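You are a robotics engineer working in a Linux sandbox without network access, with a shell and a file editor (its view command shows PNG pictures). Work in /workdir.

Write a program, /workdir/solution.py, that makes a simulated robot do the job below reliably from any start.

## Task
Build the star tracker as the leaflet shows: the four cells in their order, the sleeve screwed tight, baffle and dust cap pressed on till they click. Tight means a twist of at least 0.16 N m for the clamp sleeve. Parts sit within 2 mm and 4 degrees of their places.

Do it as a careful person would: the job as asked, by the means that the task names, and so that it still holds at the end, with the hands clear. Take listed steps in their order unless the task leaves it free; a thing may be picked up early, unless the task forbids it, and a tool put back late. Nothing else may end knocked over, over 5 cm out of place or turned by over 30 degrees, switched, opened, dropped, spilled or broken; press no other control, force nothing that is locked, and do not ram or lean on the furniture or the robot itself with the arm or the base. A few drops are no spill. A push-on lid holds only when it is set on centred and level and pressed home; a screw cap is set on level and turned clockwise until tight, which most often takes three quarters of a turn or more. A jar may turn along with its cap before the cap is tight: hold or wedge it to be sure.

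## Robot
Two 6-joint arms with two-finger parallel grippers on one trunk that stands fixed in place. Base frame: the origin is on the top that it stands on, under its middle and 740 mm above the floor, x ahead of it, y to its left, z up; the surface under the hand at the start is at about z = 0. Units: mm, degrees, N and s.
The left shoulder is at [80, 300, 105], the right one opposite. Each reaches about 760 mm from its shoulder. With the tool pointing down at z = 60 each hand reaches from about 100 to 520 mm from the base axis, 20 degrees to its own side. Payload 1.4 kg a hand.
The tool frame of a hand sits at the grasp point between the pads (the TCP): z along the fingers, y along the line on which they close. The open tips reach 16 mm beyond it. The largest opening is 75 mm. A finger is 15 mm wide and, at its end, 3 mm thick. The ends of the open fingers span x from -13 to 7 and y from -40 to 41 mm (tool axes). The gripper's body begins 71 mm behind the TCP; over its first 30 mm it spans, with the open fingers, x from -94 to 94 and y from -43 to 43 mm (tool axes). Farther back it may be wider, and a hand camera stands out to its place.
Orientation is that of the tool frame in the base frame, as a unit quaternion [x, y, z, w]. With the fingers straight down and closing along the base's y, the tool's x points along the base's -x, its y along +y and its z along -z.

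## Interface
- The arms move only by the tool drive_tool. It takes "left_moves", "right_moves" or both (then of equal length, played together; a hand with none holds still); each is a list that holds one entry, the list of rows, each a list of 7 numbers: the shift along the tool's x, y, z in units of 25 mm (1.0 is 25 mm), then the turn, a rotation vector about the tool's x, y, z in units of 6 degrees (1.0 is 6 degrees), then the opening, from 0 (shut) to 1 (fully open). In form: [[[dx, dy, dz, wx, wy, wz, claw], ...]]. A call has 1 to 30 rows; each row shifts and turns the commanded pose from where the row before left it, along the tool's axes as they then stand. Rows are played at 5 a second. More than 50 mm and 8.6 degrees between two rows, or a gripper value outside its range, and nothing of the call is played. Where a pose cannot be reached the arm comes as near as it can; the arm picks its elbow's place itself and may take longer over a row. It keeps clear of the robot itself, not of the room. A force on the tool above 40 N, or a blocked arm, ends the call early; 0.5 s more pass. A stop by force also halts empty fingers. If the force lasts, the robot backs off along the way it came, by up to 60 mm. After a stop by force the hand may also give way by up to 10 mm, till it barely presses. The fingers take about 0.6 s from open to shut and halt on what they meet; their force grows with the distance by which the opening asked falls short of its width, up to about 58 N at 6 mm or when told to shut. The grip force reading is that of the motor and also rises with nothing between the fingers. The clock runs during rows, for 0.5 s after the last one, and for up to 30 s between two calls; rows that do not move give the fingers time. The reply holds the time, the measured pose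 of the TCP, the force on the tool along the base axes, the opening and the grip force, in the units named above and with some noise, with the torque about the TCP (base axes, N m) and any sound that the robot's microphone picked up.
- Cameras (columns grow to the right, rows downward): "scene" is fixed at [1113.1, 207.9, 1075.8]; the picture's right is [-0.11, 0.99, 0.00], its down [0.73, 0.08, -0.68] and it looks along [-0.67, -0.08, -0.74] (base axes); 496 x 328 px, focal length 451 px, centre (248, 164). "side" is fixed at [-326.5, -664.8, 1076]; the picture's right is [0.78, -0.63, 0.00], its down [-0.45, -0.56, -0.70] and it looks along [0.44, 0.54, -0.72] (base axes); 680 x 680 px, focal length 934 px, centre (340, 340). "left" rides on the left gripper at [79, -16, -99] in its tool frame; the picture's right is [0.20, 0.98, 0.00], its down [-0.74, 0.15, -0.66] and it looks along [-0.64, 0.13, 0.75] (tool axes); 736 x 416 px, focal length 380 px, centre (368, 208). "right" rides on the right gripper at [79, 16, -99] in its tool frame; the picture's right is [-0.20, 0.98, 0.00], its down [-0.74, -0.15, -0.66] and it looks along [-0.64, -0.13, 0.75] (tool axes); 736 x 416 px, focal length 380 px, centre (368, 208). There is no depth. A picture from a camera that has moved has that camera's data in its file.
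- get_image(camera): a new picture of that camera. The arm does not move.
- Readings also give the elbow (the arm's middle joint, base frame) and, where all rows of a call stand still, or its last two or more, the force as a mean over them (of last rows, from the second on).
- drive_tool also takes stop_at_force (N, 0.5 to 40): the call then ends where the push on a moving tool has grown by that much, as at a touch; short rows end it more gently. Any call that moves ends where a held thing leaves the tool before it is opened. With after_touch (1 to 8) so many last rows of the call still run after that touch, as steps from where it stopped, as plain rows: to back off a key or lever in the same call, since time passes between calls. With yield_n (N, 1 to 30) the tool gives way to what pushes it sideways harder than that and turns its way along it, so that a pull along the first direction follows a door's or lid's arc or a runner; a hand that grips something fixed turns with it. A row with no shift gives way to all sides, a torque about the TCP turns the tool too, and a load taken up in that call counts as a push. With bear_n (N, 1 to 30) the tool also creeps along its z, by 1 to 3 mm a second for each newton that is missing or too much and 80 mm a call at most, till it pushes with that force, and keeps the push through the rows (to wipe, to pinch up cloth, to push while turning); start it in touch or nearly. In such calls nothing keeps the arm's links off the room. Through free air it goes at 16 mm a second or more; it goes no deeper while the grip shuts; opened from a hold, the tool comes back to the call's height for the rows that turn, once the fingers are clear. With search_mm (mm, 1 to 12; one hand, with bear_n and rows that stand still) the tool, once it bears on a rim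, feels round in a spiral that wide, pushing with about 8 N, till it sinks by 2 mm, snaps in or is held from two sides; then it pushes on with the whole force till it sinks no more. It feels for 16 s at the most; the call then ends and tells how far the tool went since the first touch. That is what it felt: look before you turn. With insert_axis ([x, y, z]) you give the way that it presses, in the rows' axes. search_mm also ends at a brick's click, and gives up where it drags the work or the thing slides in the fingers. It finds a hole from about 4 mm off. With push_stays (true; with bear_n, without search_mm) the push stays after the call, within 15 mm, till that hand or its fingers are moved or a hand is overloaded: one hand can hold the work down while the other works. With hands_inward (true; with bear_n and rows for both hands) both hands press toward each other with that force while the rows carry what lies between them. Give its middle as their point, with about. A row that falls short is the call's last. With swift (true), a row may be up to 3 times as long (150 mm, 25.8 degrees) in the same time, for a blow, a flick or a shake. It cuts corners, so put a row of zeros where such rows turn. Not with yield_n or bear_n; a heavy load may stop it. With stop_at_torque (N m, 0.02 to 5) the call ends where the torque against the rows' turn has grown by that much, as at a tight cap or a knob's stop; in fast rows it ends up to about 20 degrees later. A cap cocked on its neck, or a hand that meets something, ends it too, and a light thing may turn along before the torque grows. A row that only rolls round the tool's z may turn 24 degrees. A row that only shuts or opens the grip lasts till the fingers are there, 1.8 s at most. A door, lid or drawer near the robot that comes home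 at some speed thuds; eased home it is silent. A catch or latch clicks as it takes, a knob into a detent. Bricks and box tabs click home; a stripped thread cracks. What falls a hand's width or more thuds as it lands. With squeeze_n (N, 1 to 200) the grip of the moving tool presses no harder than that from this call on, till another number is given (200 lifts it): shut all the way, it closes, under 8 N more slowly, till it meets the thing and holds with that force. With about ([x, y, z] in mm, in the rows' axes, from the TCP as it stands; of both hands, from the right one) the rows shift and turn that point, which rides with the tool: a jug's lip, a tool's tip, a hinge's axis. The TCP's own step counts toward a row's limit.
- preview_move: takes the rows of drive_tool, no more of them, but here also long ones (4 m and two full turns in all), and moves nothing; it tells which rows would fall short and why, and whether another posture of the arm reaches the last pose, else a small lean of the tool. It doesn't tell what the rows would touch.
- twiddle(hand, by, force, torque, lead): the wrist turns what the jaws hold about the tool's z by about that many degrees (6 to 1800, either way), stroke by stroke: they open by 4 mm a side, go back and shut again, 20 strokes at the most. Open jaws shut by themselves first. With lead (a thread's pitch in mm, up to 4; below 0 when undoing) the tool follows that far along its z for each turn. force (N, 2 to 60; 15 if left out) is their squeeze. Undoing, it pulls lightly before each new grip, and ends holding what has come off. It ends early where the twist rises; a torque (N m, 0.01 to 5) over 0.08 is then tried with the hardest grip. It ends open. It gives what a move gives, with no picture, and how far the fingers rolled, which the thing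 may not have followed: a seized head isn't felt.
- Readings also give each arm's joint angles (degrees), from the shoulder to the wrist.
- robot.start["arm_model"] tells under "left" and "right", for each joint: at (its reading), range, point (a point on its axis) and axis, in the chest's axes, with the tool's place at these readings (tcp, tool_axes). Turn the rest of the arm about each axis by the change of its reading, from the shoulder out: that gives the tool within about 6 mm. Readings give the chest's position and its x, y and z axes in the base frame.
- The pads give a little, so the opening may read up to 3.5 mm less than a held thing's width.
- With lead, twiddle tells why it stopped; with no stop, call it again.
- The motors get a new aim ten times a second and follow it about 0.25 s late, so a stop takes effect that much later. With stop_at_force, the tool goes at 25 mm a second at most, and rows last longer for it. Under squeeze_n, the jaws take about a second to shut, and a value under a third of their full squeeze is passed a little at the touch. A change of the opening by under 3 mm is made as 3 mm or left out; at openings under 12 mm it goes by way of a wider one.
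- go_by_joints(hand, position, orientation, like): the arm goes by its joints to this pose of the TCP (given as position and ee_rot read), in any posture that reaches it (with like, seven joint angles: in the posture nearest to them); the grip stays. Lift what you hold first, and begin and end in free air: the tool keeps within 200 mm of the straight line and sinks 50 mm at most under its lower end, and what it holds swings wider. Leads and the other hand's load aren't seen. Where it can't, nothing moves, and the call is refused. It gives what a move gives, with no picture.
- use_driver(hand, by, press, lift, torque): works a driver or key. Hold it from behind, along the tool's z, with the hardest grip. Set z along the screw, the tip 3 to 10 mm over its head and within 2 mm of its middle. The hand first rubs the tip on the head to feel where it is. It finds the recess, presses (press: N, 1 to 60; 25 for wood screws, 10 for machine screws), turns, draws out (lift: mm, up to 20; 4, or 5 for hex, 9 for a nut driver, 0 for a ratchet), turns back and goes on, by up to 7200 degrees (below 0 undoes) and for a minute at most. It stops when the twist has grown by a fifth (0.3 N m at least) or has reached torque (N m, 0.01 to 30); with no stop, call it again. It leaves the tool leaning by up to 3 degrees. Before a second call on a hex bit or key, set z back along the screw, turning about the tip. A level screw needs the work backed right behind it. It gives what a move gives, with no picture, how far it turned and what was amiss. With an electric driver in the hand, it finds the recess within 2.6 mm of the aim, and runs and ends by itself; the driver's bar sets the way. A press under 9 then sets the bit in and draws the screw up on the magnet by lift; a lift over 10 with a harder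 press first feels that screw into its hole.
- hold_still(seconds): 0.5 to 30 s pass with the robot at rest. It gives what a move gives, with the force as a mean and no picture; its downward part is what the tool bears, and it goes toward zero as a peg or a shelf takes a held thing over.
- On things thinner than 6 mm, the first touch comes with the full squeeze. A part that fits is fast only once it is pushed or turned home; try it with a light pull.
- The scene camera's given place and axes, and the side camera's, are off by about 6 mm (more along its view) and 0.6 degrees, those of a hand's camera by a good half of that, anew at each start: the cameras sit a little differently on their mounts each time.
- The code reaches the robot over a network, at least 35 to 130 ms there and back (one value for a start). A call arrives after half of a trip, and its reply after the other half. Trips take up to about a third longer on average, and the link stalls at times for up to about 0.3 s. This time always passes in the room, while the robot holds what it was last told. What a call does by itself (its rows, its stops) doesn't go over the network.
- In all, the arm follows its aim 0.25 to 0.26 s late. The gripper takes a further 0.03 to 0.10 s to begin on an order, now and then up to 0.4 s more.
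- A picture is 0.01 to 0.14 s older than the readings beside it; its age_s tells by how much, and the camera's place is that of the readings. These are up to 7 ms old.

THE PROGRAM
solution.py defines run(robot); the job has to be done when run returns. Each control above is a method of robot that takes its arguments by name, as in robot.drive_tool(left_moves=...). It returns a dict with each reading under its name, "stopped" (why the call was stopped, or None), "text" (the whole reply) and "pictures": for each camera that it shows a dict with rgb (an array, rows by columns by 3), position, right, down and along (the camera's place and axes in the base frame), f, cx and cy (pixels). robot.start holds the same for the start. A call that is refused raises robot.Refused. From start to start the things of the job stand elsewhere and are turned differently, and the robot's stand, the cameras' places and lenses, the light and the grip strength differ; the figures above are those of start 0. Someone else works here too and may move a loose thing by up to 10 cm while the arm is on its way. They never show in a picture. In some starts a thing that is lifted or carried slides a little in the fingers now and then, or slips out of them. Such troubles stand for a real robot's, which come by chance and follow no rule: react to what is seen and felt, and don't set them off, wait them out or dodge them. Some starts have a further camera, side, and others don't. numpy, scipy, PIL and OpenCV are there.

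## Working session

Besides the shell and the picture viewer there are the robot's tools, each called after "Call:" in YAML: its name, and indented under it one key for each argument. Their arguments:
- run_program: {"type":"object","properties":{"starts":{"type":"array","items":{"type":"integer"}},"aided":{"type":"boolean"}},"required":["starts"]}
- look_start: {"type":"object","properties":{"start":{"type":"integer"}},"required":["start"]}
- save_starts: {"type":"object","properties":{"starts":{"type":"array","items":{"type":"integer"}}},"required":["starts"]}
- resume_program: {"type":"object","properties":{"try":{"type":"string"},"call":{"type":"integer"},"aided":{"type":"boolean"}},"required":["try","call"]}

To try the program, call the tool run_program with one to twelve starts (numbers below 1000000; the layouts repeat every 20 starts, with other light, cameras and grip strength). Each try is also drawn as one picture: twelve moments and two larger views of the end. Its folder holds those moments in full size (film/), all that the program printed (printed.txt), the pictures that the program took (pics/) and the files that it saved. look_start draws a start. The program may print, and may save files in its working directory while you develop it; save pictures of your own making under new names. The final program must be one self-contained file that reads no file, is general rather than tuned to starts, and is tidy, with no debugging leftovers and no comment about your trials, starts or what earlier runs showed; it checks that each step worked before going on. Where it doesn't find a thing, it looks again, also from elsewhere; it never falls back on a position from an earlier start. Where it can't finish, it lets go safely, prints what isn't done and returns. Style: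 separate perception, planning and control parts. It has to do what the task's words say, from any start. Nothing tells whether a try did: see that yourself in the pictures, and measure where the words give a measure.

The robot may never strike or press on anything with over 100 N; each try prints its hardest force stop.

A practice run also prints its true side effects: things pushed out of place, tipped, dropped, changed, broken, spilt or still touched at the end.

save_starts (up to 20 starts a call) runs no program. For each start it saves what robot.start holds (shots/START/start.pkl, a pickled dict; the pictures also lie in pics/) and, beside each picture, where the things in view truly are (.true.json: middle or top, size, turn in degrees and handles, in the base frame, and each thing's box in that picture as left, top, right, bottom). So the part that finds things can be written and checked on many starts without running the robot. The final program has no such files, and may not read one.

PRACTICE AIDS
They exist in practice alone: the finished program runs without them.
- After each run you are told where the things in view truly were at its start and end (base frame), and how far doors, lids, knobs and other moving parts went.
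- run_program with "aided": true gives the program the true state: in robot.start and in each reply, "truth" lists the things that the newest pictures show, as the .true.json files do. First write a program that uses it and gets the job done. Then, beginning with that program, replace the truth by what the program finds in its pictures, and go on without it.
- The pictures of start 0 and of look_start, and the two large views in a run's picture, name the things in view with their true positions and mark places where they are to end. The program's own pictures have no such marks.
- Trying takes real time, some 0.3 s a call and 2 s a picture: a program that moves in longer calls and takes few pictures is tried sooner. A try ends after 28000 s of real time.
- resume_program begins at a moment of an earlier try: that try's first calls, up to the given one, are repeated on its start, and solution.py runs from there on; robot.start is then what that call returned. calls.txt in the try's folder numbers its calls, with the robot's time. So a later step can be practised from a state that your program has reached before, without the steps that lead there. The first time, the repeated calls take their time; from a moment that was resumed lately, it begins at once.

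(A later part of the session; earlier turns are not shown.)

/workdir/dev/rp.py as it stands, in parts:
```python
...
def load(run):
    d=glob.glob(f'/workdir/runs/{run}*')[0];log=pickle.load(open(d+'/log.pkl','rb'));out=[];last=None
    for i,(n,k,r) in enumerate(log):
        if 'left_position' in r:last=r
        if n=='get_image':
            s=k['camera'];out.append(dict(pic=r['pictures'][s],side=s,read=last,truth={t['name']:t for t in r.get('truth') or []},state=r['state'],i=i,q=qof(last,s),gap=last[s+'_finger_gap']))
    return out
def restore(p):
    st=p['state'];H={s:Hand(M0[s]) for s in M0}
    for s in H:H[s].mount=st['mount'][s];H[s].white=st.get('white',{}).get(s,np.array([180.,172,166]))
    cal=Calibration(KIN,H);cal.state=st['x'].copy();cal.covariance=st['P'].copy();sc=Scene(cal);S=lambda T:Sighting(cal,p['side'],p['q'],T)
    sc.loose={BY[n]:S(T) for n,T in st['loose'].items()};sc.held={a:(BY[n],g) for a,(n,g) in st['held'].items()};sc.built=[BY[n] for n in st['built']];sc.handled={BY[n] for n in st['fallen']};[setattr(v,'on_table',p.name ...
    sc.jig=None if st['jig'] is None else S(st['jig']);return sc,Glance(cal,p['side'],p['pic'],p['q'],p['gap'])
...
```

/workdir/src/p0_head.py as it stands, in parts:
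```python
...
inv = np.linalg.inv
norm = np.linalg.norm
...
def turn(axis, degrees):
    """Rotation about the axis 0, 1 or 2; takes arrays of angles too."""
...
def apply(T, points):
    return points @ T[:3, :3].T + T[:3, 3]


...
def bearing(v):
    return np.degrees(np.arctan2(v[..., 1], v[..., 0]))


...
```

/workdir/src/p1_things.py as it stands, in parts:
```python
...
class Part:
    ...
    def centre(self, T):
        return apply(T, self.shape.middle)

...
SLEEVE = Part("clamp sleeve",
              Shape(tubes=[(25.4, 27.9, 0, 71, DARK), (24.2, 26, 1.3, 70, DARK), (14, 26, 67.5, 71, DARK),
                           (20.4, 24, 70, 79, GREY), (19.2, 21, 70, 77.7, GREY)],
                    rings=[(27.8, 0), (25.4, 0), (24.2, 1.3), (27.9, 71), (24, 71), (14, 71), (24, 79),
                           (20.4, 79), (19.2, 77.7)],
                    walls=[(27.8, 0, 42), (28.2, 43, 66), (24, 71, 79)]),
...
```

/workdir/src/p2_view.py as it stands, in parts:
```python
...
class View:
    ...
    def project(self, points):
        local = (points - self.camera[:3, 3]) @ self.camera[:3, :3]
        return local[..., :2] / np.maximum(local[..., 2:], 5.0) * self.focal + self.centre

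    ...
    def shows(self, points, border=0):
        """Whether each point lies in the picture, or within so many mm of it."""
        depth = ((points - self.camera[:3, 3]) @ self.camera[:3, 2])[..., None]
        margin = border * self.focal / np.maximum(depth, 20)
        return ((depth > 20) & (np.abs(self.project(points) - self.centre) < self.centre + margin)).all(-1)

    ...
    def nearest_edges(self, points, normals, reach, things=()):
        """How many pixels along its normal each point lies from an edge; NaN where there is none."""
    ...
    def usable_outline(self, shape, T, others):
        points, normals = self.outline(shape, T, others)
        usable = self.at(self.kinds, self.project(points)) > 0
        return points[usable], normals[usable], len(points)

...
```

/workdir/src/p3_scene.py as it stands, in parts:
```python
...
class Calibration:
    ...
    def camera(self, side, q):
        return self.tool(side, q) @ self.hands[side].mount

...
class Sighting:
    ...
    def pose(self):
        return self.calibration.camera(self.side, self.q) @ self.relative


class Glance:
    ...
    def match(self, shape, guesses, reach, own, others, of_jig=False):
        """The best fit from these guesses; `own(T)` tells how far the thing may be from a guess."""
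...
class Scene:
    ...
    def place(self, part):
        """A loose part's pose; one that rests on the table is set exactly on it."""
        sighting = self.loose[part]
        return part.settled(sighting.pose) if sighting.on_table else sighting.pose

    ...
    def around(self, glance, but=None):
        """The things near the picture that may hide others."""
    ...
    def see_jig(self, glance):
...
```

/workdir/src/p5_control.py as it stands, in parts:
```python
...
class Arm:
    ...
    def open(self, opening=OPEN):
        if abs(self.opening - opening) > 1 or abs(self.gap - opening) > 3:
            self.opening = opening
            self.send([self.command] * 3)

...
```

View /workdir/dev/v/a.png

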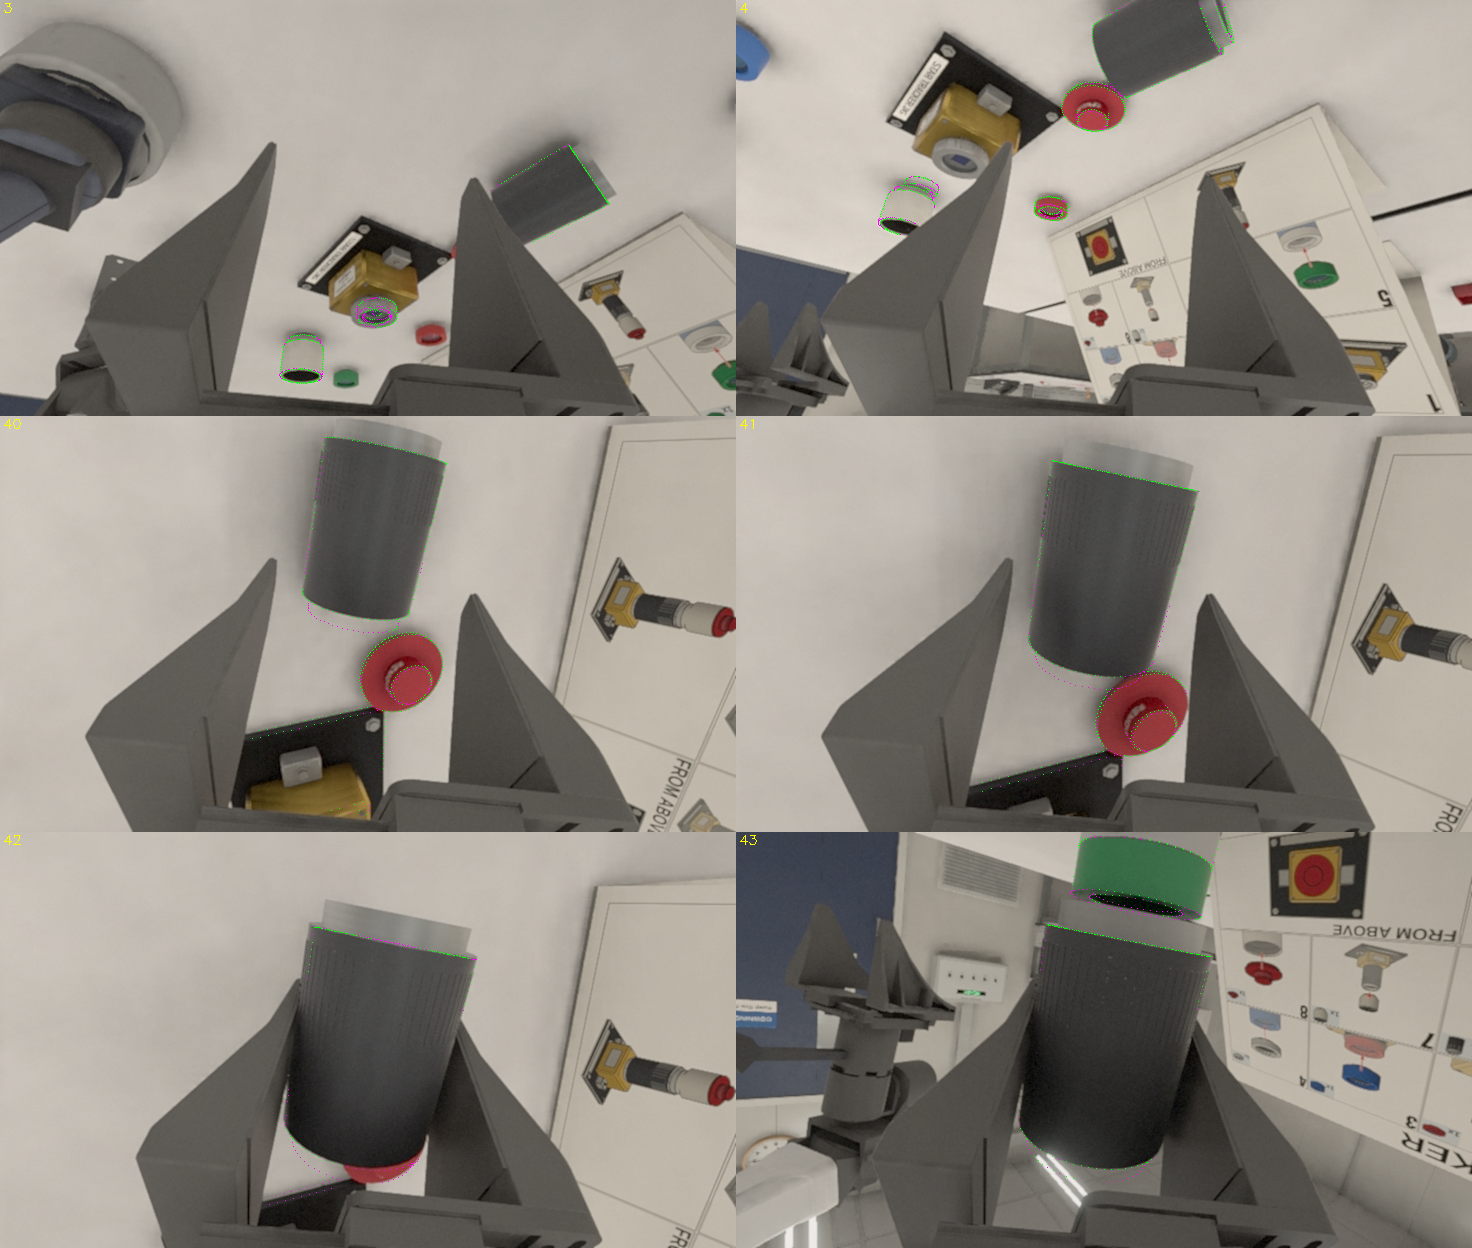

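```bash
cd /workdir/dev; export OMP_NUM_THREADS=1 OPENBLAS_NUM_THREADS=1; cat > t51.py <<'E'
from rp import *
import io,contextlib
rows=[]
def flipped(T): return T@pose(turn(0,180),(0,0,71))
for d in sorted(glob.glob('/workdir/runs/02[56]_start*')):
    run=d.split('/')[-1];P=load(run)
    first=next(p for p in P if 'clamp sleeve' in p['state']['loose'])
    for k,p in enumerate(P):
        st=p['state'] if p['i']>=first['i'] else first['state']
        if 'clamp sleeve' not in st['loose'] or 'clamp sleeve' not in p['truth']:continue
        t=p['truth']['clamp sleeve']
        if abs(t['tilt']-90)>5 or 'clamp sleeve' in st['fallen']:continue
        sc,g=restore(dict(p,state=st));T=sc.place(SLEEVE)
        dist=norm(SLEEVE.centre(T)-g.view.camera[:3,3])
        if not g.view.shows(SLEEVE.centre(T)) or dist>480:continue
        with contextlib.redirect_stdout(io.StringIO()): sc.see_jig(g)
        dirn=(bearing(T[:3,2])-t['turn']+180)%360-180
        if abs(dirn)>90:T=flipped(T)
        oth=sc.around(g,SLEEVE)
        ms=[g.match(SLEEVE.shape,[X],8,on_table,oth) for X in (T,flipped(T))]
        if ms[0] is None or ms[1] is None or ms[0].in_sight<0.45:continue
        out=[]
        for m in ms:
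            pts,nr,wh=g.view.usable_outline(SLEEVE.shape,m.pose,oth)
            gaps=g.view.nearest_edges(pts,nr,2.5,[(SLEEVE.shape,m.pose),*oth]);close=np.maximum(0.9,0.55*g.view.focal/norm(pts-g.view.camera[:3,3],axis=1))
            out.append(dict(px=g.view.project(pts),ok=np.abs(gaps)<close,z=apply(inv(m.pose),pts)[:,2],e=m.edge_share,c=m.colour_share,s=m.surprise,sight=m.in_sight,merit=m.merit))
        rows.append((run,k,dist,dirn,out))
pickle.dump(rows,open('t51.pkl','wb'));print(len(rows),[round(r[3]) for r in rows][::8])
E
grep -o '"[a-z_]*":' ../start0/pics/000_left.true.json 2>/dev/null | sort -u | tr '\n' ' '; python3 -c "
from rp import *
P=load('026_start72');print(P[40]['truth']['clamp sleeve'])"
```

```text
{'name': 'clamp sleeve', 'centre': [324.0, 119.0, 28.0], 'size': [56.0, 56.0, 79.0], 'yaw': -102.0, 'tilt': 90, 'foot_top_z': [0.0, 56.0]}
```

```bash
cd /workdir/dev; export OMP_NUM_THREADS=1 OPENBLAS_NUM_THREADS=1; sed -i "s/t\['turn'\]/t['yaw']/" t51.py; time python3 t51.py; cat > t52.py <<'E'
import pickle,numpy as np
rows=pickle.load(open('t51.pkl','rb'))
def dedupe(o):
    _,i,inv_=np.unique((o['px']/3).round(),axis=0,return_index=True,return_inverse=True)
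    w=1/np.bincount(inv_.ravel())[inv_.ravel()];return w
bad=0
for run,k,dist,dirn,(a,b) in rows:
    f=lambda o:(dedupe(o)*o['ok']).sum()/dedupe(o).sum()
    col=lambda o:(o['ok'][o['z']>72].sum(),(o['z']>72).sum())
    if a['merit']-b['merit']<0.1 or f(a)-f(b)<0.1: print(run,k,round(dist),'sight %.2f %.2f'%(a['sight'],b['sight']),'merit %.2f %.2f'%(a['merit'],b['merit']),'dedupe %.2f %.2f'%(f(a),f(b)),'collar',*['%d/%d'%col(o) for o in (a,b)], 'n',a['ok'].sum(),b['ok'].sum())
print(len(rows))
E
python3 t52.py
```

```text
297 [179, -180, 180, 180, 180, 179, 179, 180, -180, 176, 180, -180, 180, 180, 180, -179, -180, -180, 180, 180, 180, -90, -90, 0, 0, 180, 180, -180, 180, 0, 0, -179, -180, 180, -180, 180, -180, -180]
025_start60 3 272 sight 1.00 1.00 merit 0.64 0.86 dedupe 0.73 0.89 collar 0/68 31/35 n 147 218
025_start60 32 230 sight 0.92 0.82 merit 0.47 0.87 dedupe 0.46 0.90 collar 91/141 9/12 n 134 200
025_start60 33 209 sight 0.82 0.73 merit 0.62 0.93 dedupe 0.58 0.95 collar 112/136 0/0 n 150 187
025_start60 34 204 sight 0.90 1.00 merit 0.73 0.91 dedupe 0.80 0.91 collar 0/43 31/32 n 149 243
025_start60 39 181 sight 1.00 1.00 merit 0.51 0.86 dedupe 0.54 0.87 collar 3/23 107/148 n 148 273
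025_start60 40 155 sight 1.00 1.00 merit 0.50 0.94 dedupe 0.52 0.94 collar 9/19 133/150 n 148 302
025_start61 2 389 sight 1.00 1.00 merit 0.53 0.85 dedupe 0.60 0.87 collar 11/11 139/165 n 171 314
025_start61 3 426 sight 1.00 1.00 merit 0.46 0.90 dedupe 0.51 0.91 collar 6/6 153/165 n 148 335
025_start61 4 340 sight 1.00 1.00 merit 0.54 0.92 dedupe 0.57 0.93 collar 9/17 154/165 n 177 333
025_start61 9 465 sight 1.00 1.00 merit 0.41 0.79 dedupe 0.54 0.85 collar 16/35 100/142 n 123 242
025_start61 20 322 sight 0.55 0.38 merit 0.57 0.89 dedupe 0.59 0.91 collar 0/36 0/0 n 58 60
025_start61 24 414 sight 1.00 1.00 merit 0.48 0.67 dedupe 0.52 0.67 collar 21/30 96/146 n 143 213
025_start61 31 442 sight 1.00 1.00 merit 0.43 0.70 dedupe 0.50 0.68 collar 22/29 99/147 n 134 226
025_start61 39 435 sight 1.00 1.00 merit 0.40 0.72 dedupe 0.46 0.76 collar 24/29 97/145 n 122 230
025_start61 40 191 sight 1.00 1.00 merit 0.43 0.94 dedupe 0.49 0.93 collar 0/0 154/165 n 154 351
025_start61 41 165 sight 1.00 1.00 merit 0.24 0.80 dedupe 0.31 0.87 collar 0/0 165/165 n 103 318
025_start62 0 470 sight 0.80 0.67 merit 0.63 0.95 dedupe 0.60 0.96 collar 111/117 0/0 n 143 168
025_start62 2 321 sight 1.00 1.00 merit 0.48 0.64 dedupe 0.57 0.64 collar 8/32 85/144 n 141 198
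025_start62 3 343 sight 1.00 1.00 merit 0.45 0.75 dedupe 0.51 0.75 collar 7/26 102/152 n 136 249
025_start62 7 464 sight 0.82 0.90 merit 0.42 0.79 dedupe 0.45 0.79 collar 0/0 140/165 n 114 259
025_start62 8 473 sight 1.00 1.00 merit 0.51 0.82 dedupe 0.59 0.83 collar 13/13 141/165 n 168 307
025_start62 9 432 sight 0.57 0.41 merit 0.52 0.61 dedupe 0.51 0.63 collar 9/21 25/53 n 89 88
025_start62 17 342 sight 0.72 0.82 merit 0.42 0.79 dedupe 0.44 0.81 collar 0/0 134/165 n 102 228
025_start62 18 274 sight 0.99 1.00 merit 0.49 0.89 dedupe 0.50 0.90 collar 8/15 151/165 n 154 316
025_start62 19 254 sight 0.69 0.75 merit 0.55 0.91 dedupe 0.56 0.91 collar 2/3 103/111 n 118 243
025_start62 20 257 sight 0.76 0.77 merit 0.57 0.92 dedupe 0.58 0.94 collar 11/15 105/112 n 135 256
025_start62 21 334 sight 0.73 0.75 merit 0.72 0.82 dedupe 0.75 0.87 collar 13/13 27/32 n 92 118
025_start62 22 324 sight 0.79 0.82 merit 0.64 0.81 dedupe 0.68 0.85 collar 10/10 49/61 n 114 174
025_start62 23 320 sight 0.82 0.86 merit 0.63 0.81 dedupe 0.66 0.83 collar 9/9 67/81 n 126 202
025_start62 24 361 sight 1.00 1.00 merit 0.56 0.83 dedupe 0.61 0.83 collar 15/16 136/165 n 183 302
025_start62 25 235 sight 0.77 0.83 merit 0.63 0.64 dedupe 0.66 0.70 collar 0/2 59/98 n 123 148
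025_start62 27 214 sight 0.68 0.58 merit 0.68 0.68 dedupe 0.70 0.71 collar 7/33 4/8 n 117 83
025_start62 39 168 sight 1.00 1.00 merit 0.37 0.85 dedupe 0.43 0.87 collar 0/0 148/165 n 126 311
025_start62 40 143 sight 0.98 0.98 merit 0.39 0.87 dedupe 0.43 0.89 collar 0/0 156/162 n 127 309
025_start63 3 356 sight 1.00 1.00 merit 0.41 0.77 dedupe 0.41 0.77 collar 12/27 115/151 n 123 254
025_start63 4 342 sight 0.59 0.55 merit 0.46 0.86 dedupe 0.48 0.87 collar 4/20 80/87 n 84 168
025_start63 7 288 sight 0.94 0.96 merit 0.37 0.69 dedupe 0.37 0.70 collar 30/142 21/21 n 119 200
025_start63 8 285 sight 1.00 1.00 merit 0.43 0.72 dedupe 0.46 0.70 collar 36/160 22/22 n 146 216
025_start63 23 272 sight 1.00 1.00 merit 0.68 0.98 dedupe 0.69 0.99 collar 0/50 35/35 n 136 185
025_start63 40 184 sight 0.86 1.00 merit 0.55 0.87 dedupe 0.67 0.89 collar 0/77 30/30 n 130 241
025_start63 41 153 sight 1.00 1.00 merit 0.49 0.95 dedupe 0.55 0.96 collar 3/138 23/25 n 146 259
025_start64 2 401 sight 0.59 0.76 merit 0.82 0.87 dedupe 0.82 0.87 collar 0/13 35/38 n 98 125
025_start64 3 404 sight 1.00 1.00 merit 0.68 0.79 dedupe 0.73 0.79 collar 66/139 31/36 n 206 225
025_start64 4 374 sight 1.00 1.00 merit 0.77 0.89 dedupe 0.73 0.88 collar 1/36 53/60 n 195 198
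025_start64 7 299 sight 0.89 0.80 merit 0.43 0.82 dedupe 0.45 0.84 collar 36/152 0/1 n 128 189
025_start64 8 305 sight 0.93 0.89 merit 0.43 0.75 dedupe 0.45 0.76 collar 35/165 12/12 n 140 202
025_start64 10 349 sight 0.85 0.78 merit 0.39 0.77 dedupe 0.39 0.81 collar 68/146 0/0 n 96 151
025_start64 11 328 sight 0.85 0.79 merit 0.37 0.80 dedupe 0.38 0.81 collar 68/145 0/0 n 88 152
025_start64 16 209 sight 0.51 0.67 merit 0.63 0.91 dedupe 0.63 0.91 collar 3/23 26/26 n 100 171
025_start64 17 211 sight 0.51 0.71 merit 0.63 0.89 dedupe 0.64 0.89 collar 2/22 26/26 n 102 179
025_start64 18 205 sight 0.49 0.67 merit 0.67 0.89 dedupe 0.67 0.89 collar 4/19 26/26 n 102 168
025_start64 23 260 sight 0.58 0.32 merit 0.38 0.72 dedupe 0.41 0.73 collar 20/34 4/21 n 36 43
025_start64 24 246 sight 0.47 0.29 merit 0.39 0.68 dedupe 0.39 0.70 collar 24/25 2/17 n 30 34
025_start64 25 240 sight 0.51 0.20 merit 0.32 0.66 dedupe 0.32 1.00 collar 0/37 0/0 n 26 33
025_start64 26 276 sight 0.69 0.53 merit 0.69 0.94 dedupe 0.71 0.97 collar 0/35 0/1 n 79 79
025_start64 41 190 sight 1.00 1.00 merit 0.71 0.97 dedupe 0.72 0.98 collar 1/36 29/32 n 109 150
025_start64 42 165 sight 1.00 1.00 merit 0.70 0.97 dedupe 0.71 0.98 collar 0/36 30/32 n 107 155
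025_start65 3 426 sight 0.87 0.78 merit 0.42 0.73 dedupe 0.43 0.75 collar 38/161 0/0 n 127 172
025_start65 4 442 sight 1.00 1.00 merit 0.50 0.86 dedupe 0.52 0.85 collar 37/165 16/17 n 182 254
025_start65 5 420 sight 0.68 0.65 merit 0.62 0.86 dedupe 0.60 0.86 collar 5/21 76/94 n 127 197
025_start65 20 273 sight 0.78 0.74 merit 0.41 0.82 dedupe 0.41 0.85 collar 30/117 0/0 n 121 175
025_start65 45 179 sight 0.77 0.82 merit 0.49 0.95 dedupe 0.50 0.95 collar 14/85 15/17 n 127 228
025_start65 46 155 sight 1.00 1.00 merit 0.48 0.92 dedupe 0.48 0.92 collar 45/165 9/11 n 166 262
026_start66 2 433 sight 1.00 1.00 merit 0.56 0.84 dedupe 0.62 0.85 collar 15/15 143/165 n 183 312
026_start66 3 464 sight 1.00 1.00 merit 0.56 0.81 dedupe 0.62 0.83 collar 16/16 132/165 n 182 301
026_start66 4 380 sight 0.94 0.97 merit 0.50 0.85 dedupe 0.54 0.86 collar 10/11 139/165 n 155 297
026_start66 9 478 sight 1.00 1.00 merit 0.52 0.97 dedupe 0.63 0.96 collar 58/64 36/38 n 125 184
026_start66 25 392 sight 0.54 0.54 merit 0.36 0.64 dedupe 0.61 0.65 collar 0/0 94/115 n 80 98
026_start66 27 405 sight 0.56 0.37 merit 0.64 0.93 dedupe 0.67 0.95 collar 1/38 0/0 n 70 71
026_start66 30 382 sight 0.78 0.62 merit 0.59 0.76 dedupe 0.58 0.82 collar 0/36 31/48 n 117 134
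026_start66 31 465 sight 1.00 1.00 merit 0.75 0.91 dedupe 0.69 0.92 collar 1/38 51/55 n 195 189
026_start66 32 456 sight 1.00 1.00 merit 0.76 0.89 dedupe 0.71 0.90 collar 1/38 48/52 n 199 176
026_start66 33 454 sight 1.00 1.00 merit 0.69 0.89 dedupe 0.70 0.90 collar 0/38 47/52 n 180 177
026_start66 38 477 sight 0.49 0.56 merit 0.47 0.87 dedupe 0.59 0.87 collar 0/0 35/38 n 45 89
026_start66 42 188 sight 1.00 0.97 merit 0.42 0.93 dedupe 0.48 0.95 collar 0/0 144/156 n 135 328
026_start66 43 162 sight 1.00 1.00 merit 0.44 0.93 dedupe 0.51 0.93 collar 0/0 160/165 n 142 329
026_start67 2 394 sight 0.95 0.88 merit 0.47 0.83 dedupe 0.48 0.83 collar 43/162 4/4 n 155 221
026_start67 3 390 sight 0.94 0.88 merit 0.47 0.78 dedupe 0.49 0.80 collar 39/165 5/6 n 157 205
026_start67 4 356 sight 0.97 0.97 merit 0.53 0.83 dedupe 0.55 0.85 collar 36/150 25/28 n 170 232
026_start67 7 321 sight 0.81 0.71 merit 0.54 0.76 dedupe 0.59 0.80 collar 92/140 0/0 n 132 156
026_start67 8 339 sight 0.83 0.81 merit 0.36 0.75 dedupe 0.36 0.76 collar 67/150 19/19 n 98 175
026_start67 9 286 sight 0.57 0.68 merit 0.79 0.95 dedupe 0.82 0.97 collar 1/17 35/36 n 72 111
026_start67 23 253 sight 0.95 1.00 merit 0.68 0.87 dedupe 0.68 0.86 collar 0/29 31/35 n 103 150
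026_start67 24 241 sight 0.81 0.96 merit 0.78 0.91 dedupe 0.76 0.91 collar 0/15 31/35 n 99 150
026_start67 25 236 sight 0.80 0.91 merit 0.77 0.83 dedupe 0.78 0.81 collar 0/18 30/35 n 96 129
026_start67 26 282 sight 0.89 0.96 merit 0.71 0.91 dedupe 0.73 0.92 collar 0/39 32/35 n 130 164
026_start67 30 268 sight 0.77 0.87 merit 0.81 0.93 dedupe 0.81 0.94 collar 0/19 30/35 n 98 138
026_start67 31 254 sight 0.94 0.99 merit 0.70 0.90 dedupe 0.72 0.91 collar 1/28 30/35 n 103 150
026_start67 32 250 sight 1.00 1.00 merit 0.70 0.92 dedupe 0.69 0.93 collar 0/37 30/35 n 110 157
026_start67 33 299 sight 0.85 0.91 merit 0.72 0.91 dedupe 0.72 0.91 collar 0/29 33/35 n 113 149
026_start67 37 276 sight 0.61 0.73 merit 0.81 0.91 dedupe 0.80 0.92 collar 0/12 31/35 n 85 118
026_start67 38 261 sight 0.76 0.83 merit 0.75 0.87 dedupe 0.75 0.87 collar 0/19 30/35 n 94 127
026_start67 39 257 sight 0.78 0.86 merit 0.81 0.93 dedupe 0.82 0.93 collar 0/19 32/34 n 102 137
026_start67 40 310 sight 0.53 0.69 merit 0.82 0.93 dedupe 0.80 0.93 collar 0/14 31/36 n 94 125
026_start67 41 181 sight 0.85 1.00 merit 0.84 0.99 dedupe 0.84 1.00 collar 0/13 32/32 n 111 156
026_start67 42 151 sight 1.00 1.00 merit 0.73 0.99 dedupe 0.74 1.00 collar 0/35 29/29 n 124 168
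026_start68 4 399 sight 1.00 1.00 merit 0.48 0.70 dedupe 0.52 0.72 collar 31/165 9/19 n 172 208
026_start68 7 441 sight 0.61 0.68 merit 0.56 0.66 dedupe 0.59 0.70 collar 5/57 18/25 n 116 133
026_start68 9 386 sight 0.98 0.94 merit 0.47 0.62 dedupe 0.49 0.64 collar 31/151 12/17 n 151 170
026_start68 13 305 sight 1.00 1.00 merit 0.44 0.79 dedupe 0.49 0.84 collar 1/70 0/0 n 113 156
026_start68 14 300 sight 0.89 0.84 merit 0.39 0.73 dedupe 0.37 0.75 collar 12/108 0/0 n 105 141
026_start68 15 294 sight 0.80 0.73 merit 0.37 0.68 dedupe 0.38 0.70 collar 29/130 0/0 n 107 134
026_start68 16 332 sight 1.00 1.00 merit 0.44 0.81 dedupe 0.43 0.83 collar 35/165 10/10 n 163 236
026_start68 20 309 sight 0.50 0.46 merit 0.42 0.76 dedupe 0.41 0.75 collar 14/57 0/0 n 52 75
026_start68 24 337 sight 0.91 0.88 merit 0.43 0.79 dedupe 0.45 0.81 collar 38/165 9/9 n 145 204
026_start68 28 318 sight 0.94 0.93 merit 0.34 0.71 dedupe 0.34 0.72 collar 25/147 6/6 n 103 154
026_start68 29 308 sight 0.83 0.81 merit 0.44 0.80 dedupe 0.44 0.82 collar 28/99 0/0 n 100 132
026_start68 30 305 sight 0.76 0.75 merit 0.43 0.80 dedupe 0.43 0.79 collar 20/93 0/0 n 88 123
026_start68 31 352 sight 0.97 0.95 merit 0.41 0.77 dedupe 0.40 0.80 collar 23/142 6/8 n 134 193
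026_start68 35 301 sight 1.00 1.00 merit 0.42 0.73 dedupe 0.44 0.73 collar 33/165 16/19 n 148 218
026_start68 36 293 sight 1.00 1.00 merit 0.44 0.74 dedupe 0.45 0.74 collar 38/165 15/19 n 155 220
026_start68 37 288 sight 1.00 1.00 merit 0.42 0.75 dedupe 0.42 0.74 collar 31/165 16/17 n 149 222
026_start68 38 333 sight 1.00 1.00 merit 0.44 0.75 dedupe 0.46 0.75 collar 39/165 18/22 n 153 226
026_start68 39 186 sight 1.00 1.00 merit 0.50 0.85 dedupe 0.53 0.87 collar 15/145 15/26 n 152 241
026_start68 40 161 sight 1.00 1.00 merit 0.42 0.85 dedupe 0.43 0.86 collar 10/147 15/22 n 131 237
026_start69 4 416 sight 1.00 1.00 merit 0.46 0.67 dedupe 0.51 0.72 collar 32/165 21/21 n 165 206
026_start69 7 351 sight 0.86 0.95 merit 0.40 0.78 dedupe 0.46 0.82 collar 0/5 116/152 n 96 233
026_start69 8 385 sight 0.85 0.93 merit 0.31 0.78 dedupe 0.32 0.82 collar 0/0 114/148 n 67 215
026_start69 9 304 sight 1.00 1.00 merit 0.48 0.86 dedupe 0.50 0.87 collar 2/27 121/150 n 141 281
026_start69 13 231 sight 0.93 0.91 merit 0.40 0.79 dedupe 0.46 0.83 collar 20/143 3/3 n 105 165
026_start69 14 227 sight 0.93 0.88 merit 0.49 0.79 dedupe 0.49 0.86 collar 70/136 5/6 n 118 162
026_start69 15 223 sight 0.92 0.89 merit 0.52 0.77 dedupe 0.52 0.84 collar 71/135 7/8 n 123 163
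026_start69 16 271 sight 1.00 1.00 merit 0.45 0.75 dedupe 0.52 0.77 collar 11/145 21/21 n 133 199
026_start69 20 241 sight 0.96 0.96 merit 0.46 0.79 dedupe 0.52 0.80 collar 0/0 122/142 n 80 192
026_start69 21 232 sight 0.94 0.92 merit 0.53 0.86 dedupe 0.55 0.86 collar 0/0 124/142 n 91 199
026_start69 22 225 sight 0.90 0.92 merit 0.41 0.84 dedupe 0.45 0.86 collar 2/7 126/143 n 85 201
026_start69 23 275 sight 1.00 1.00 merit 0.54 0.79 dedupe 0.60 0.81 collar 1/19 120/143 n 144 226
026_start69 27 257 sight 0.98 0.98 merit 0.57 0.74 dedupe 0.55 0.75 collar 0/0 109/141 n 92 190
026_start69 28 246 sight 0.95 0.94 merit 0.47 0.77 dedupe 0.54 0.80 collar 0/0 113/141 n 76 188
026_start69 29 245 sight 0.96 0.94 merit 0.41 0.77 dedupe 0.51 0.79 collar 0/0 119/142 n 67 188
026_start69 30 239 sight 0.94 0.95 merit 0.47 0.64 dedupe 0.57 0.65 collar 0/0 91/138 n 77 151
026_start69 31 244 sight 0.92 0.93 merit 0.47 0.81 dedupe 0.57 0.84 collar 1/6 114/137 n 90 197
026_start69 32 246 sight 0.93 0.93 merit 0.45 0.81 dedupe 0.53 0.85 collar 2/7 115/137 n 87 199
026_start69 33 240 sight 0.92 0.92 merit 0.40 0.78 dedupe 0.36 0.81 collar 9/13 107/135 n 78 189
026_start69 34 289 sight 1.00 1.00 merit 0.55 0.80 dedupe 0.61 0.86 collar 1/24 99/136 n 138 219
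026_start69 35 230 sight 0.83 0.92 merit 0.38 0.85 dedupe 0.41 0.88 collar 0/0 146/154 n 91 251
026_start69 36 203 sight 0.82 0.89 merit 0.37 0.89 dedupe 0.39 0.89 collar 0/0 153/158 n 86 249
026_start69 37 205 sight 0.79 0.88 merit 0.39 0.87 dedupe 0.40 0.88 collar 0/0 149/157 n 96 247
026_start69 38 260 sight 1.00 1.00 merit 0.45 0.82 dedupe 0.50 0.83 collar 0/0 121/143 n 94 207
026_start69 39 249 sight 0.98 0.98 merit 0.39 0.84 dedupe 0.46 0.85 collar 0/0 122/142 n 79 201
026_start69 40 245 sight 0.98 0.98 merit 0.39 0.81 dedupe 0.42 0.83 collar 0/0 121/143 n 70 196
026_start69 41 296 sight 1.00 1.00 merit 0.47 0.78 dedupe 0.56 0.80 collar 2/8 122/144 n 117 222
026_start69 42 178 sight 0.74 0.83 merit 0.99 0.95 dedupe 1.00 0.97 collar 0/0 48/52 n 183 167
026_start69 43 152 sight 0.68 0.88 merit 0.92 0.89 dedupe 0.92 0.91 collar 2/5 27/36 n 94 120
026_start70 4 422 sight 1.00 1.00 merit 0.45 0.63 dedupe 0.48 0.65 collar 36/165 23/23 n 157 191
026_start70 7 385 sight 1.00 1.00 merit 0.50 0.84 dedupe 0.55 0.87 collar 6/28 113/150 n 149 276
026_start70 8 417 sight 0.97 1.00 merit 0.45 0.75 dedupe 0.57 0.74 collar 6/25 109/147 n 138 243
026_start70 9 333 sight 1.00 1.00 merit 0.47 0.83 dedupe 0.55 0.84 collar 2/28 116/149 n 143 268
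026_start70 16 340 sight 0.89 0.94 merit 0.52 0.72 dedupe 0.57 0.73 collar 21/123 25/25 n 157 198
026_start70 20 246 sight 0.60 0.39 merit 0.66 0.85 dedupe 0.66 0.87 collar 5/35 0/0 n 61 52
026_start70 23 280 sight 0.55 0.38 merit 0.64 0.88 dedupe 0.65 0.86 collar 1/35 0/0 n 63 58
026_start70 24 358 sight 0.55 0.60 merit 0.51 0.77 dedupe 0.54 0.73 collar 12/70 17/17 n 101 135
026_start70 25 340 sight 0.49 0.53 merit 0.53 0.78 dedupe 0.56 0.76 collar 9/58 15/15 n 96 121
026_start70 26 335 sight 0.98 0.95 merit 0.40 0.77 dedupe 0.42 0.76 collar 30/165 5/7 n 144 215
026_start70 27 319 sight 0.64 0.65 merit 0.43 0.60 dedupe 0.42 0.68 collar 23/72 9/9 n 46 73
026_start70 28 309 sight 0.45 0.60 merit 0.49 0.72 dedupe 0.52 0.74 collar 32/76 16/16 n 56 91
026_start70 30 353 sight 1.00 1.00 merit 0.52 0.75 dedupe 0.56 0.78 collar 27/153 24/26 n 173 217
026_start70 31 370 sight 0.59 0.76 merit 0.70 0.86 dedupe 0.77 0.85 collar 0/0 117/137 n 106 195
026_start70 32 352 sight 0.57 0.75 merit 0.66 0.86 dedupe 0.69 0.91 collar 0/0 114/135 n 96 193
026_start70 33 348 sight 0.77 0.90 merit 0.78 0.82 dedupe 0.79 0.83 collar 1/6 107/132 n 155 218
026_start70 34 270 sight 0.55 0.35 merit 0.59 0.92 dedupe 0.60 0.92 collar 0/35 0/0 n 50 50
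026_start70 35 256 sight 0.57 0.36 merit 0.59 0.98 dedupe 0.61 0.98 collar 0/35 0/0 n 53 56
026_start70 37 295 sight 0.52 0.34 merit 0.65 0.95 dedupe 0.67 0.95 collar 2/35 0/0 n 62 60
026_start70 38 176 sight 1.00 1.00 merit 0.50 0.94 dedupe 0.55 0.95 collar 11/11 151/165 n 161 327
026_start70 39 150 sight 1.00 1.00 merit 0.43 0.87 dedupe 0.47 0.88 collar 0/0 151/165 n 131 303
026_start71 4 442 sight 1.00 1.00 merit 0.68 0.96 dedupe 0.69 0.99 collar 2/40 34/37 n 120 174
026_start71 7 406 sight 1.00 1.00 merit 0.40 0.73 dedupe 0.43 0.77 collar 26/165 11/11 n 148 214
026_start71 8 435 sight 1.00 1.00 merit 0.43 0.71 dedupe 0.42 0.74 collar 28/165 11/12 n 159 210
026_start71 9 351 sight 1.00 1.00 merit 0.43 0.81 dedupe 0.43 0.78 collar 32/165 16/16 n 155 238
026_start71 24 305 sight 0.61 0.72 merit 0.50 0.76 dedupe 0.52 0.75 collar 10/66 20/24 n 105 158
026_start71 28 343 sight 0.81 0.75 merit 0.53 0.76 dedupe 0.68 0.88 collar 19/41 3/3 n 54 74
026_start71 29 337 sight 0.72 0.68 merit 0.71 0.78 dedupe 0.43 0.81 collar 43/44 0/0 n 69 93
026_start71 30 337 sight 0.77 0.71 merit 0.70 0.78 dedupe 0.45 0.82 collar 47/48 1/2 n 73 96
026_start71 31 333 sight 0.78 0.71 merit 0.73 0.80 dedupe 0.48 0.83 collar 50/56 1/1 n 84 109
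026_start71 32 379 sight 1.00 1.00 merit 0.54 0.77 dedupe 0.55 0.79 collar 77/117 31/34 n 161 222
026_start71 41 178 sight 0.78 0.87 merit 0.50 0.88 dedupe 0.52 0.89 collar 11/82 21/21 n 126 219
026_start71 42 148 sight 1.00 1.00 merit 0.44 0.88 dedupe 0.44 0.89 collar 24/156 11/15 n 145 253
026_start72 2 327 sight 0.72 0.84 merit 0.41 0.71 dedupe 0.58 0.78 collar 0/0 95/140 n 88 182
026_start72 3 355 sight 0.73 0.88 merit 0.87 0.78 dedupe 0.78 0.81 collar 0/0 87/117 n 164 193
026_start72 4 289 sight 0.68 0.61 merit 0.48 0.76 dedupe 0.51 0.79 collar 5/33 52/72 n 94 142
026_start72 7 463 sight 0.65 0.61 merit 0.41 0.86 dedupe 0.42 0.85 collar 42/111 10/10 n 101 152
026_start72 8 463 sight 0.78 0.77 merit 0.49 0.84 dedupe 0.52 0.86 collar 22/113 16/16 n 143 191
026_start72 9 421 sight 0.89 0.85 merit 0.41 0.74 dedupe 0.38 0.78 collar 43/165 6/7 n 134 182
026_start72 13 340 sight 0.80 0.73 merit 0.37 0.79 dedupe 0.38 0.83 collar 19/122 0/0 n 106 152
026_start72 14 332 sight 0.63 0.60 merit 0.46 0.80 dedupe 0.46 0.80 collar 35/112 0/0 n 113 141
026_start72 15 328 sight 0.52 0.51 merit 0.49 0.79 dedupe 0.50 0.81 collar 35/93 0/0 n 100 118
026_start72 16 365 sight 1.00 1.00 merit 0.50 0.83 dedupe 0.49 0.85 collar 43/165 6/6 n 184 237
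026_start72 20 331 sight 0.79 0.73 merit 0.43 0.84 dedupe 0.44 0.85 collar 40/144 8/8 n 124 174
026_start72 21 325 sight 0.62 0.60 merit 0.46 0.85 dedupe 0.46 0.87 collar 32/106 0/0 n 107 142
026_start72 22 323 sight 0.57 0.56 merit 0.47 0.81 dedupe 0.47 0.82 collar 26/95 0/0 n 100 129
026_start72 36 346 sight 1.00 1.00 merit 0.48 0.88 dedupe 0.48 0.91 collar 36/165 11/11 n 177 257
026_start72 37 340 sight 1.00 1.00 merit 0.47 0.83 dedupe 0.47 0.84 collar 30/165 7/7 n 175 236
026_start72 38 336 sight 1.00 1.00 merit 0.52 0.84 dedupe 0.51 0.86 collar 44/165 3/3 n 191 237
026_start72 39 385 sight 0.83 0.81 merit 0.42 0.83 dedupe 0.43 0.83 collar 33/150 12/13 n 125 194
026_start72 40 189 sight 1.00 0.94 merit 0.74 0.95 dedupe 0.75 0.96 collar 6/32 22/27 n 122 140
026_start72 41 160 sight 1.00 1.00 merit 0.82 0.90 dedupe 0.78 0.91 collar 4/29 31/42 n 206 180
026_start73 2 385 sight 0.80 0.70 merit 0.30 0.58 dedupe 0.27 0.57 collar 62/163 0/0 n 84 121
026_start73 3 414 sight 0.72 0.65 merit 0.32 0.63 dedupe 0.33 0.62 collar 59/154 0/0 n 79 120
026_start73 4 340 sight 1.00 1.00 merit 0.51 0.78 dedupe 0.53 0.82 collar 33/154 25/25 n 171 230
026_start73 9 379 sight 1.00 1.00 merit 0.48 0.76 dedupe 0.53 0.76 collar 8/22 120/165 n 157 270
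026_start73 13 251 sight 0.81 0.89 merit 0.41 0.84 dedupe 0.43 0.85 collar 0/0 152/165 n 108 264
026_start73 14 243 sight 0.78 0.85 merit 0.40 0.86 dedupe 0.41 0.86 collar 0/0 148/165 n 100 253
026_start73 15 239 sight 0.76 0.84 merit 0.36 0.88 dedupe 0.37 0.89 collar 0/0 149/165 n 92 260
026_start73 16 282 sight 0.93 0.94 merit 0.49 0.83 dedupe 0.53 0.85 collar 4/19 141/160 n 148 268
026_start73 17 243 sight 0.88 0.83 merit 0.37 0.81 dedupe 0.38 0.79 collar 32/165 5/6 n 114 196
026_start73 18 223 sight 0.79 0.71 merit 0.32 0.76 dedupe 0.33 0.78 collar 41/165 0/0 n 89 158
026_start73 19 224 sight 0.90 0.82 merit 0.35 0.89 dedupe 0.36 0.90 collar 33/165 0/0 n 109 216
026_start73 20 231 sight 0.55 0.75 merit 0.85 0.94 dedupe 0.85 0.96 collar 0/0 33/35 n 74 121
026_start73 21 218 sight 0.55 0.74 merit 0.88 0.91 dedupe 0.88 0.91 collar 0/0 35/35 n 76 115
026_start73 22 214 sight 0.57 0.75 merit 0.89 0.94 dedupe 0.88 0.93 collar 0/0 35/35 n 79 120
026_start73 23 260 sight 0.63 0.76 merit 0.83 0.98 dedupe 0.84 1.00 collar 0/21 35/35 n 109 144
026_start73 24 314 sight 1.00 1.00 merit 0.65 0.94 dedupe 0.67 0.97 collar 2/30 0/0 n 61 63
026_start73 25 296 sight 0.98 1.00 merit 0.67 0.97 dedupe 0.67 0.98 collar 1/30 0/0 n 59 61
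026_start73 26 297 sight 0.96 0.96 merit 0.65 0.93 dedupe 0.67 0.95 collar 2/31 0/0 n 60 61
026_start73 28 273 sight 0.52 0.42 merit 0.66 0.82 dedupe 0.74 0.86 collar 1/11 0/0 n 44 43
026_start73 29 269 sight 0.48 0.39 merit 0.68 0.89 dedupe 0.72 0.92 collar 1/11 0/0 n 45 47
026_start73 30 317 sight 1.00 1.00 merit 0.46 0.74 dedupe 0.53 0.76 collar 3/28 65/93 n 94 158
026_start73 34 290 sight 1.00 1.00 merit 0.41 0.66 dedupe 0.46 0.70 collar 2/7 54/77 n 32 68
026_start73 35 278 sight 0.74 0.56 merit 0.34 0.69 dedupe 0.58 0.69 collar 1/2 27/41 n 17 35
026_start73 36 282 sight 0.52 0.58 merit 0.24 0.48 dedupe 0.92 0.77 collar 1/2 21/27 n 12 24
026_start73 37 280 sight 0.82 0.86 merit 0.42 0.60 dedupe 0.60 0.64 collar 0/3 32/52 n 21 34
026_start73 38 275 sight 0.56 0.51 merit 0.47 0.65 dedupe 0.57 0.87 collar 0/13 33/43 n 24 33
026_start73 39 327 sight 1.00 1.00 merit 0.35 0.63 dedupe 0.50 0.78 collar 1/27 49/82 n 73 126
026_start73 40 168 sight 1.00 1.00 merit 0.41 0.85 dedupe 0.46 0.86 collar 0/0 147/165 n 132 305
026_start73 41 140 sight 1.00 1.00 merit 0.40 0.82 dedupe 0.46 0.81 collar 0/0 144/165 n 137 295
026_start74 2 353 sight 1.00 1.00 merit 0.77 0.69 dedupe 0.69 0.76 collar 2/36 10/65 n 198 159
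026_start74 3 381 sight 1.00 0.88 merit 0.43 0.72 dedupe 0.54 0.78 collar 1/33 72/105 n 125 195
026_start74 4 307 sight 1.00 1.00 merit 0.71 0.86 dedupe 0.71 0.89 collar 1/37 28/37 n 125 137
026_start74 8 476 sight 0.56 0.57 merit 0.43 0.73 dedupe 0.43 0.73 collar 0/0 83/99 n 77 159
026_start74 9 421 sight 1.00 1.00 merit 0.54 0.82 dedupe 0.59 0.81 collar 12/12 141/165 n 170 303
026_start74 17 353 sight 0.62 0.62 merit 0.51 0.82 dedupe 0.54 0.81 collar 11/11 91/106 n 96 189
026_start74 18 333 sight 0.88 0.92 merit 0.40 0.85 dedupe 0.40 0.85 collar 0/0 149/165 n 113 283
026_start74 19 317 sight 0.89 0.91 merit 0.47 0.86 dedupe 0.44 0.86 collar 0/0 150/165 n 118 287
026_start74 20 315 sight 1.00 1.00 merit 0.47 0.88 dedupe 0.48 0.89 collar 5/5 153/165 n 149 322
026_start74 24 366 sight 0.56 0.56 merit 0.50 0.81 dedupe 0.56 0.83 collar 7/7 80/96 n 92 171
026_start74 36 354 sight 0.59 0.61 merit 0.43 0.80 dedupe 0.44 0.80 collar 0/0 83/102 n 68 158
026_start74 37 346 sight 0.48 0.51 merit 0.42 0.78 dedupe 0.44 0.75 collar 0/0 74/92 n 61 138
026_start74 38 346 sight 0.48 0.52 merit 0.44 0.75 dedupe 0.46 0.74 collar 0/0 75/94 n 64 138
026_start74 40 390 sight 0.74 0.80 merit 0.43 0.78 dedupe 0.48 0.78 collar 9/9 119/150 n 106 230
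026_start74 41 181 sight 1.00 1.00 merit 0.60 0.95 dedupe 0.63 0.99 collar 1/35 34/35 n 97 153
026_start74 42 149 sight 1.00 1.00 merit 0.76 1.00 dedupe 0.75 1.00 collar 4/31 35/35 n 112 151
026_start75 0 466 sight 0.77 0.87 merit 0.49 0.74 dedupe 0.59 0.79 collar 0/0 102/143 n 115 199
026_start75 2 329 sight 1.00 1.00 merit 0.54 0.74 dedupe 0.66 0.78 collar 30/117 33/33 n 153 214
026_start75 3 357 sight 1.00 1.00 merit 0.48 0.80 dedupe 0.54 0.85 collar 31/145 30/31 n 153 231
026_start75 4 286 sight 1.00 1.00 merit 0.67 0.90 dedupe 0.67 0.91 collar 0/53 31/36 n 143 171
026_start75 9 444 sight 1.00 1.00 merit 0.45 0.73 dedupe 0.46 0.74 collar 31/165 15/15 n 167 217
026_start75 17 344 sight 0.49 0.48 merit 0.48 0.77 dedupe 0.49 0.77 collar 34/97 0/0 n 90 105
026_start75 18 344 sight 0.53 0.51 merit 0.50 0.78 dedupe 0.51 0.80 collar 37/104 0/0 n 101 113
026_start75 19 335 sight 0.53 0.50 merit 0.47 0.79 dedupe 0.47 0.81 collar 38/104 0/0 n 96 114
026_start75 20 369 sight 1.00 1.00 merit 0.45 0.80 dedupe 0.46 0.80 collar 35/165 11/11 n 167 231
026_start75 24 355 sight 1.00 1.00 merit 0.48 0.78 dedupe 0.51 0.81 collar 1/56 0/0 n 106 138
026_start75 25 348 sight 1.00 1.00 merit 0.51 0.82 dedupe 0.52 0.87 collar 16/103 0/0 n 158 185
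026_start75 26 343 sight 1.00 1.00 merit 0.45 0.78 dedupe 0.46 0.83 collar 21/127 0/0 n 157 201
026_start75 27 384 sight 1.00 1.00 merit 0.44 0.79 dedupe 0.45 0.80 collar 29/165 10/10 n 163 229
026_start75 28 323 sight 0.51 0.52 merit 0.51 0.91 dedupe 0.51 0.92 collar 13/73 0/0 n 95 131
026_start75 31 366 sight 1.00 1.00 merit 0.91 0.88 dedupe 0.90 0.87 collar 0/0 6/6 n 77 92
026_start75 32 358 sight 1.00 1.00 merit 0.65 0.90 dedupe 0.62 0.90 collar 0/0 0/0 n 47 153
026_start75 33 354 sight 1.00 1.00 merit 0.52 0.87 dedupe 0.53 0.87 collar 10/80 0/0 n 136 173
026_start75 34 399 sight 1.00 1.00 merit 0.46 0.81 dedupe 0.47 0.84 collar 36/165 9/9 n 173 234
026_start75 57 374 sight 1.00 1.00 merit 0.50 0.66 dedupe 1.00 1.00 collar 0/0 9/9 n 29 39
026_start75 58 363 sight 1.00 1.00 merit 0.87 0.84 dedupe 0.89 0.87 collar 0/0 0/0 n 70 76
026_start75 59 358 sight 1.00 1.00 merit 0.75 0.80 dedupe 0.77 0.88 collar 4/11 0/0 n 103 121
026_start75 60 401 sight 1.00 1.00 merit 0.44 0.79 dedupe 0.46 0.83 collar 22/130 11/11 n 153 209
026_start75 61 179 sight 1.00 1.00 merit 0.75 0.98 dedupe 0.75 1.00 collar 0/46 32/32 n 154 246
026_start75 62 149 sight 1.00 1.00 merit 0.74 0.96 dedupe 0.76 0.98 collar 0/43 26/27 n 152 237
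026_start76 4 423 sight 1.00 1.00 merit 0.45 0.80 dedupe 0.55 0.82 collar 13/13 148/165 n 152 302
026_start76 7 426 sight 1.00 1.00 merit 0.69 0.93 dedupe 0.71 0.91 collar 10/66 31/35 n 158 237
026_start76 8 449 sight 1.00 0.89 merit 0.74 0.91 dedupe 0.74 0.92 collar 3/38 22/30 n 137 158
026_start76 9 366 sight 0.99 0.98 merit 0.65 0.93 dedupe 0.70 0.92 collar 8/69 33/35 n 149 234
026_start76 13 287 sight 1.00 1.00 merit 0.37 0.76 dedupe 0.39 0.78 collar 13/13 139/165 n 124 277
026_start76 14 278 sight 1.00 1.00 merit 0.31 0.73 dedupe 0.32 0.75 collar 10/10 137/165 n 103 269
026_start76 15 273 sight 1.00 1.00 merit 0.32 0.75 dedupe 0.38 0.78 collar 6/6 145/165 n 106 277
026_start76 16 315 sight 1.00 1.00 merit 0.47 0.85 dedupe 0.48 0.86 collar 15/16 143/165 n 153 305
026_start76 20 318 sight 0.68 0.76 merit 0.29 0.77 dedupe 0.31 0.78 collar 0/0 135/165 n 70 209
026_start76 23 348 sight 0.58 0.51 merit 0.47 0.65 dedupe 0.47 0.64 collar 8/19 49/89 n 86 118
026_start76 27 333 sight 0.73 0.83 merit 0.37 0.81 dedupe 0.40 0.83 collar 0/0 136/165 n 94 243
026_start76 28 318 sight 0.72 0.81 merit 0.35 0.76 dedupe 0.35 0.75 collar 0/0 129/165 n 87 218
026_start76 29 319 sight 0.73 0.81 merit 0.36 0.81 dedupe 0.39 0.83 collar 0/0 134/165 n 91 238
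026_start76 30 315 sight 0.73 0.80 merit 0.36 0.79 dedupe 0.36 0.77 collar 0/0 134/165 n 90 225
026_start76 31 359 sight 0.81 0.85 merit 0.42 0.75 dedupe 0.44 0.75 collar 5/18 116/161 n 110 226
026_start76 35 301 sight 0.76 0.88 merit 0.42 0.80 dedupe 0.50 0.81 collar 0/0 115/143 n 95 216
026_start76 36 284 sight 0.75 0.85 merit 0.42 0.83 dedupe 0.41 0.81 collar 0/0 116/142 n 92 214
026_start76 37 280 sight 0.75 0.85 merit 0.37 0.81 dedupe 0.40 0.81 collar 0/0 115/143 n 83 211
026_start76 38 322 sight 0.95 1.00 merit 0.62 0.88 dedupe 0.70 0.92 collar 0/18 125/139 n 166 266
026_start76 39 179 sight 1.00 1.00 merit 0.36 0.80 dedupe 0.43 0.82 collar 0/0 139/165 n 128 298
026_start76 40 151 sight 1.00 1.00 merit 0.38 0.87 dedupe 0.43 0.87 collar 0/0 145/165 n 137 321
026_start77 0 379 sight 0.51 0.37 merit 0.67 0.86 dedupe 0.69 0.86 collar 7/24 4/13 n 104 110
026_start77 2 270 sight 1.00 1.00 merit 0.53 0.95 dedupe 0.56 0.96 collar 9/22 147/156 n 163 321
026_start77 3 303 sight 0.58 0.58 merit 0.54 0.93 dedupe 0.58 0.94 collar 7/17 79/83 n 100 190
026_start77 16 416 sight 1.00 1.00 merit 0.60 0.91 dedupe 0.61 0.90 collar 112/117 34/36 n 172 234
026_start77 34 406 sight 0.51 0.71 merit 0.55 0.72 dedupe 0.62 0.67 collar 0/8 33/38 n 49 81
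026_start77 35 398 sight 0.59 0.59 merit 0.66 0.87 dedupe 0.60 0.87 collar 4/32 41/43 n 72 94
026_start77 37 437 sight 0.67 0.42 merit 0.44 0.79 dedupe 0.46 0.82 collar 30/37 8/20 n 52 68
026_start77 38 177 sight 1.00 0.99 merit 0.48 0.91 dedupe 0.53 0.92 collar 12/12 152/163 n 157 316
026_start77 39 150 sight 1.00 1.00 merit 0.41 0.91 dedupe 0.46 0.91 collar 0/0 161/165 n 126 319
297
real	4m44.940s
user	4m44.042s
sys	0m0.788s
```

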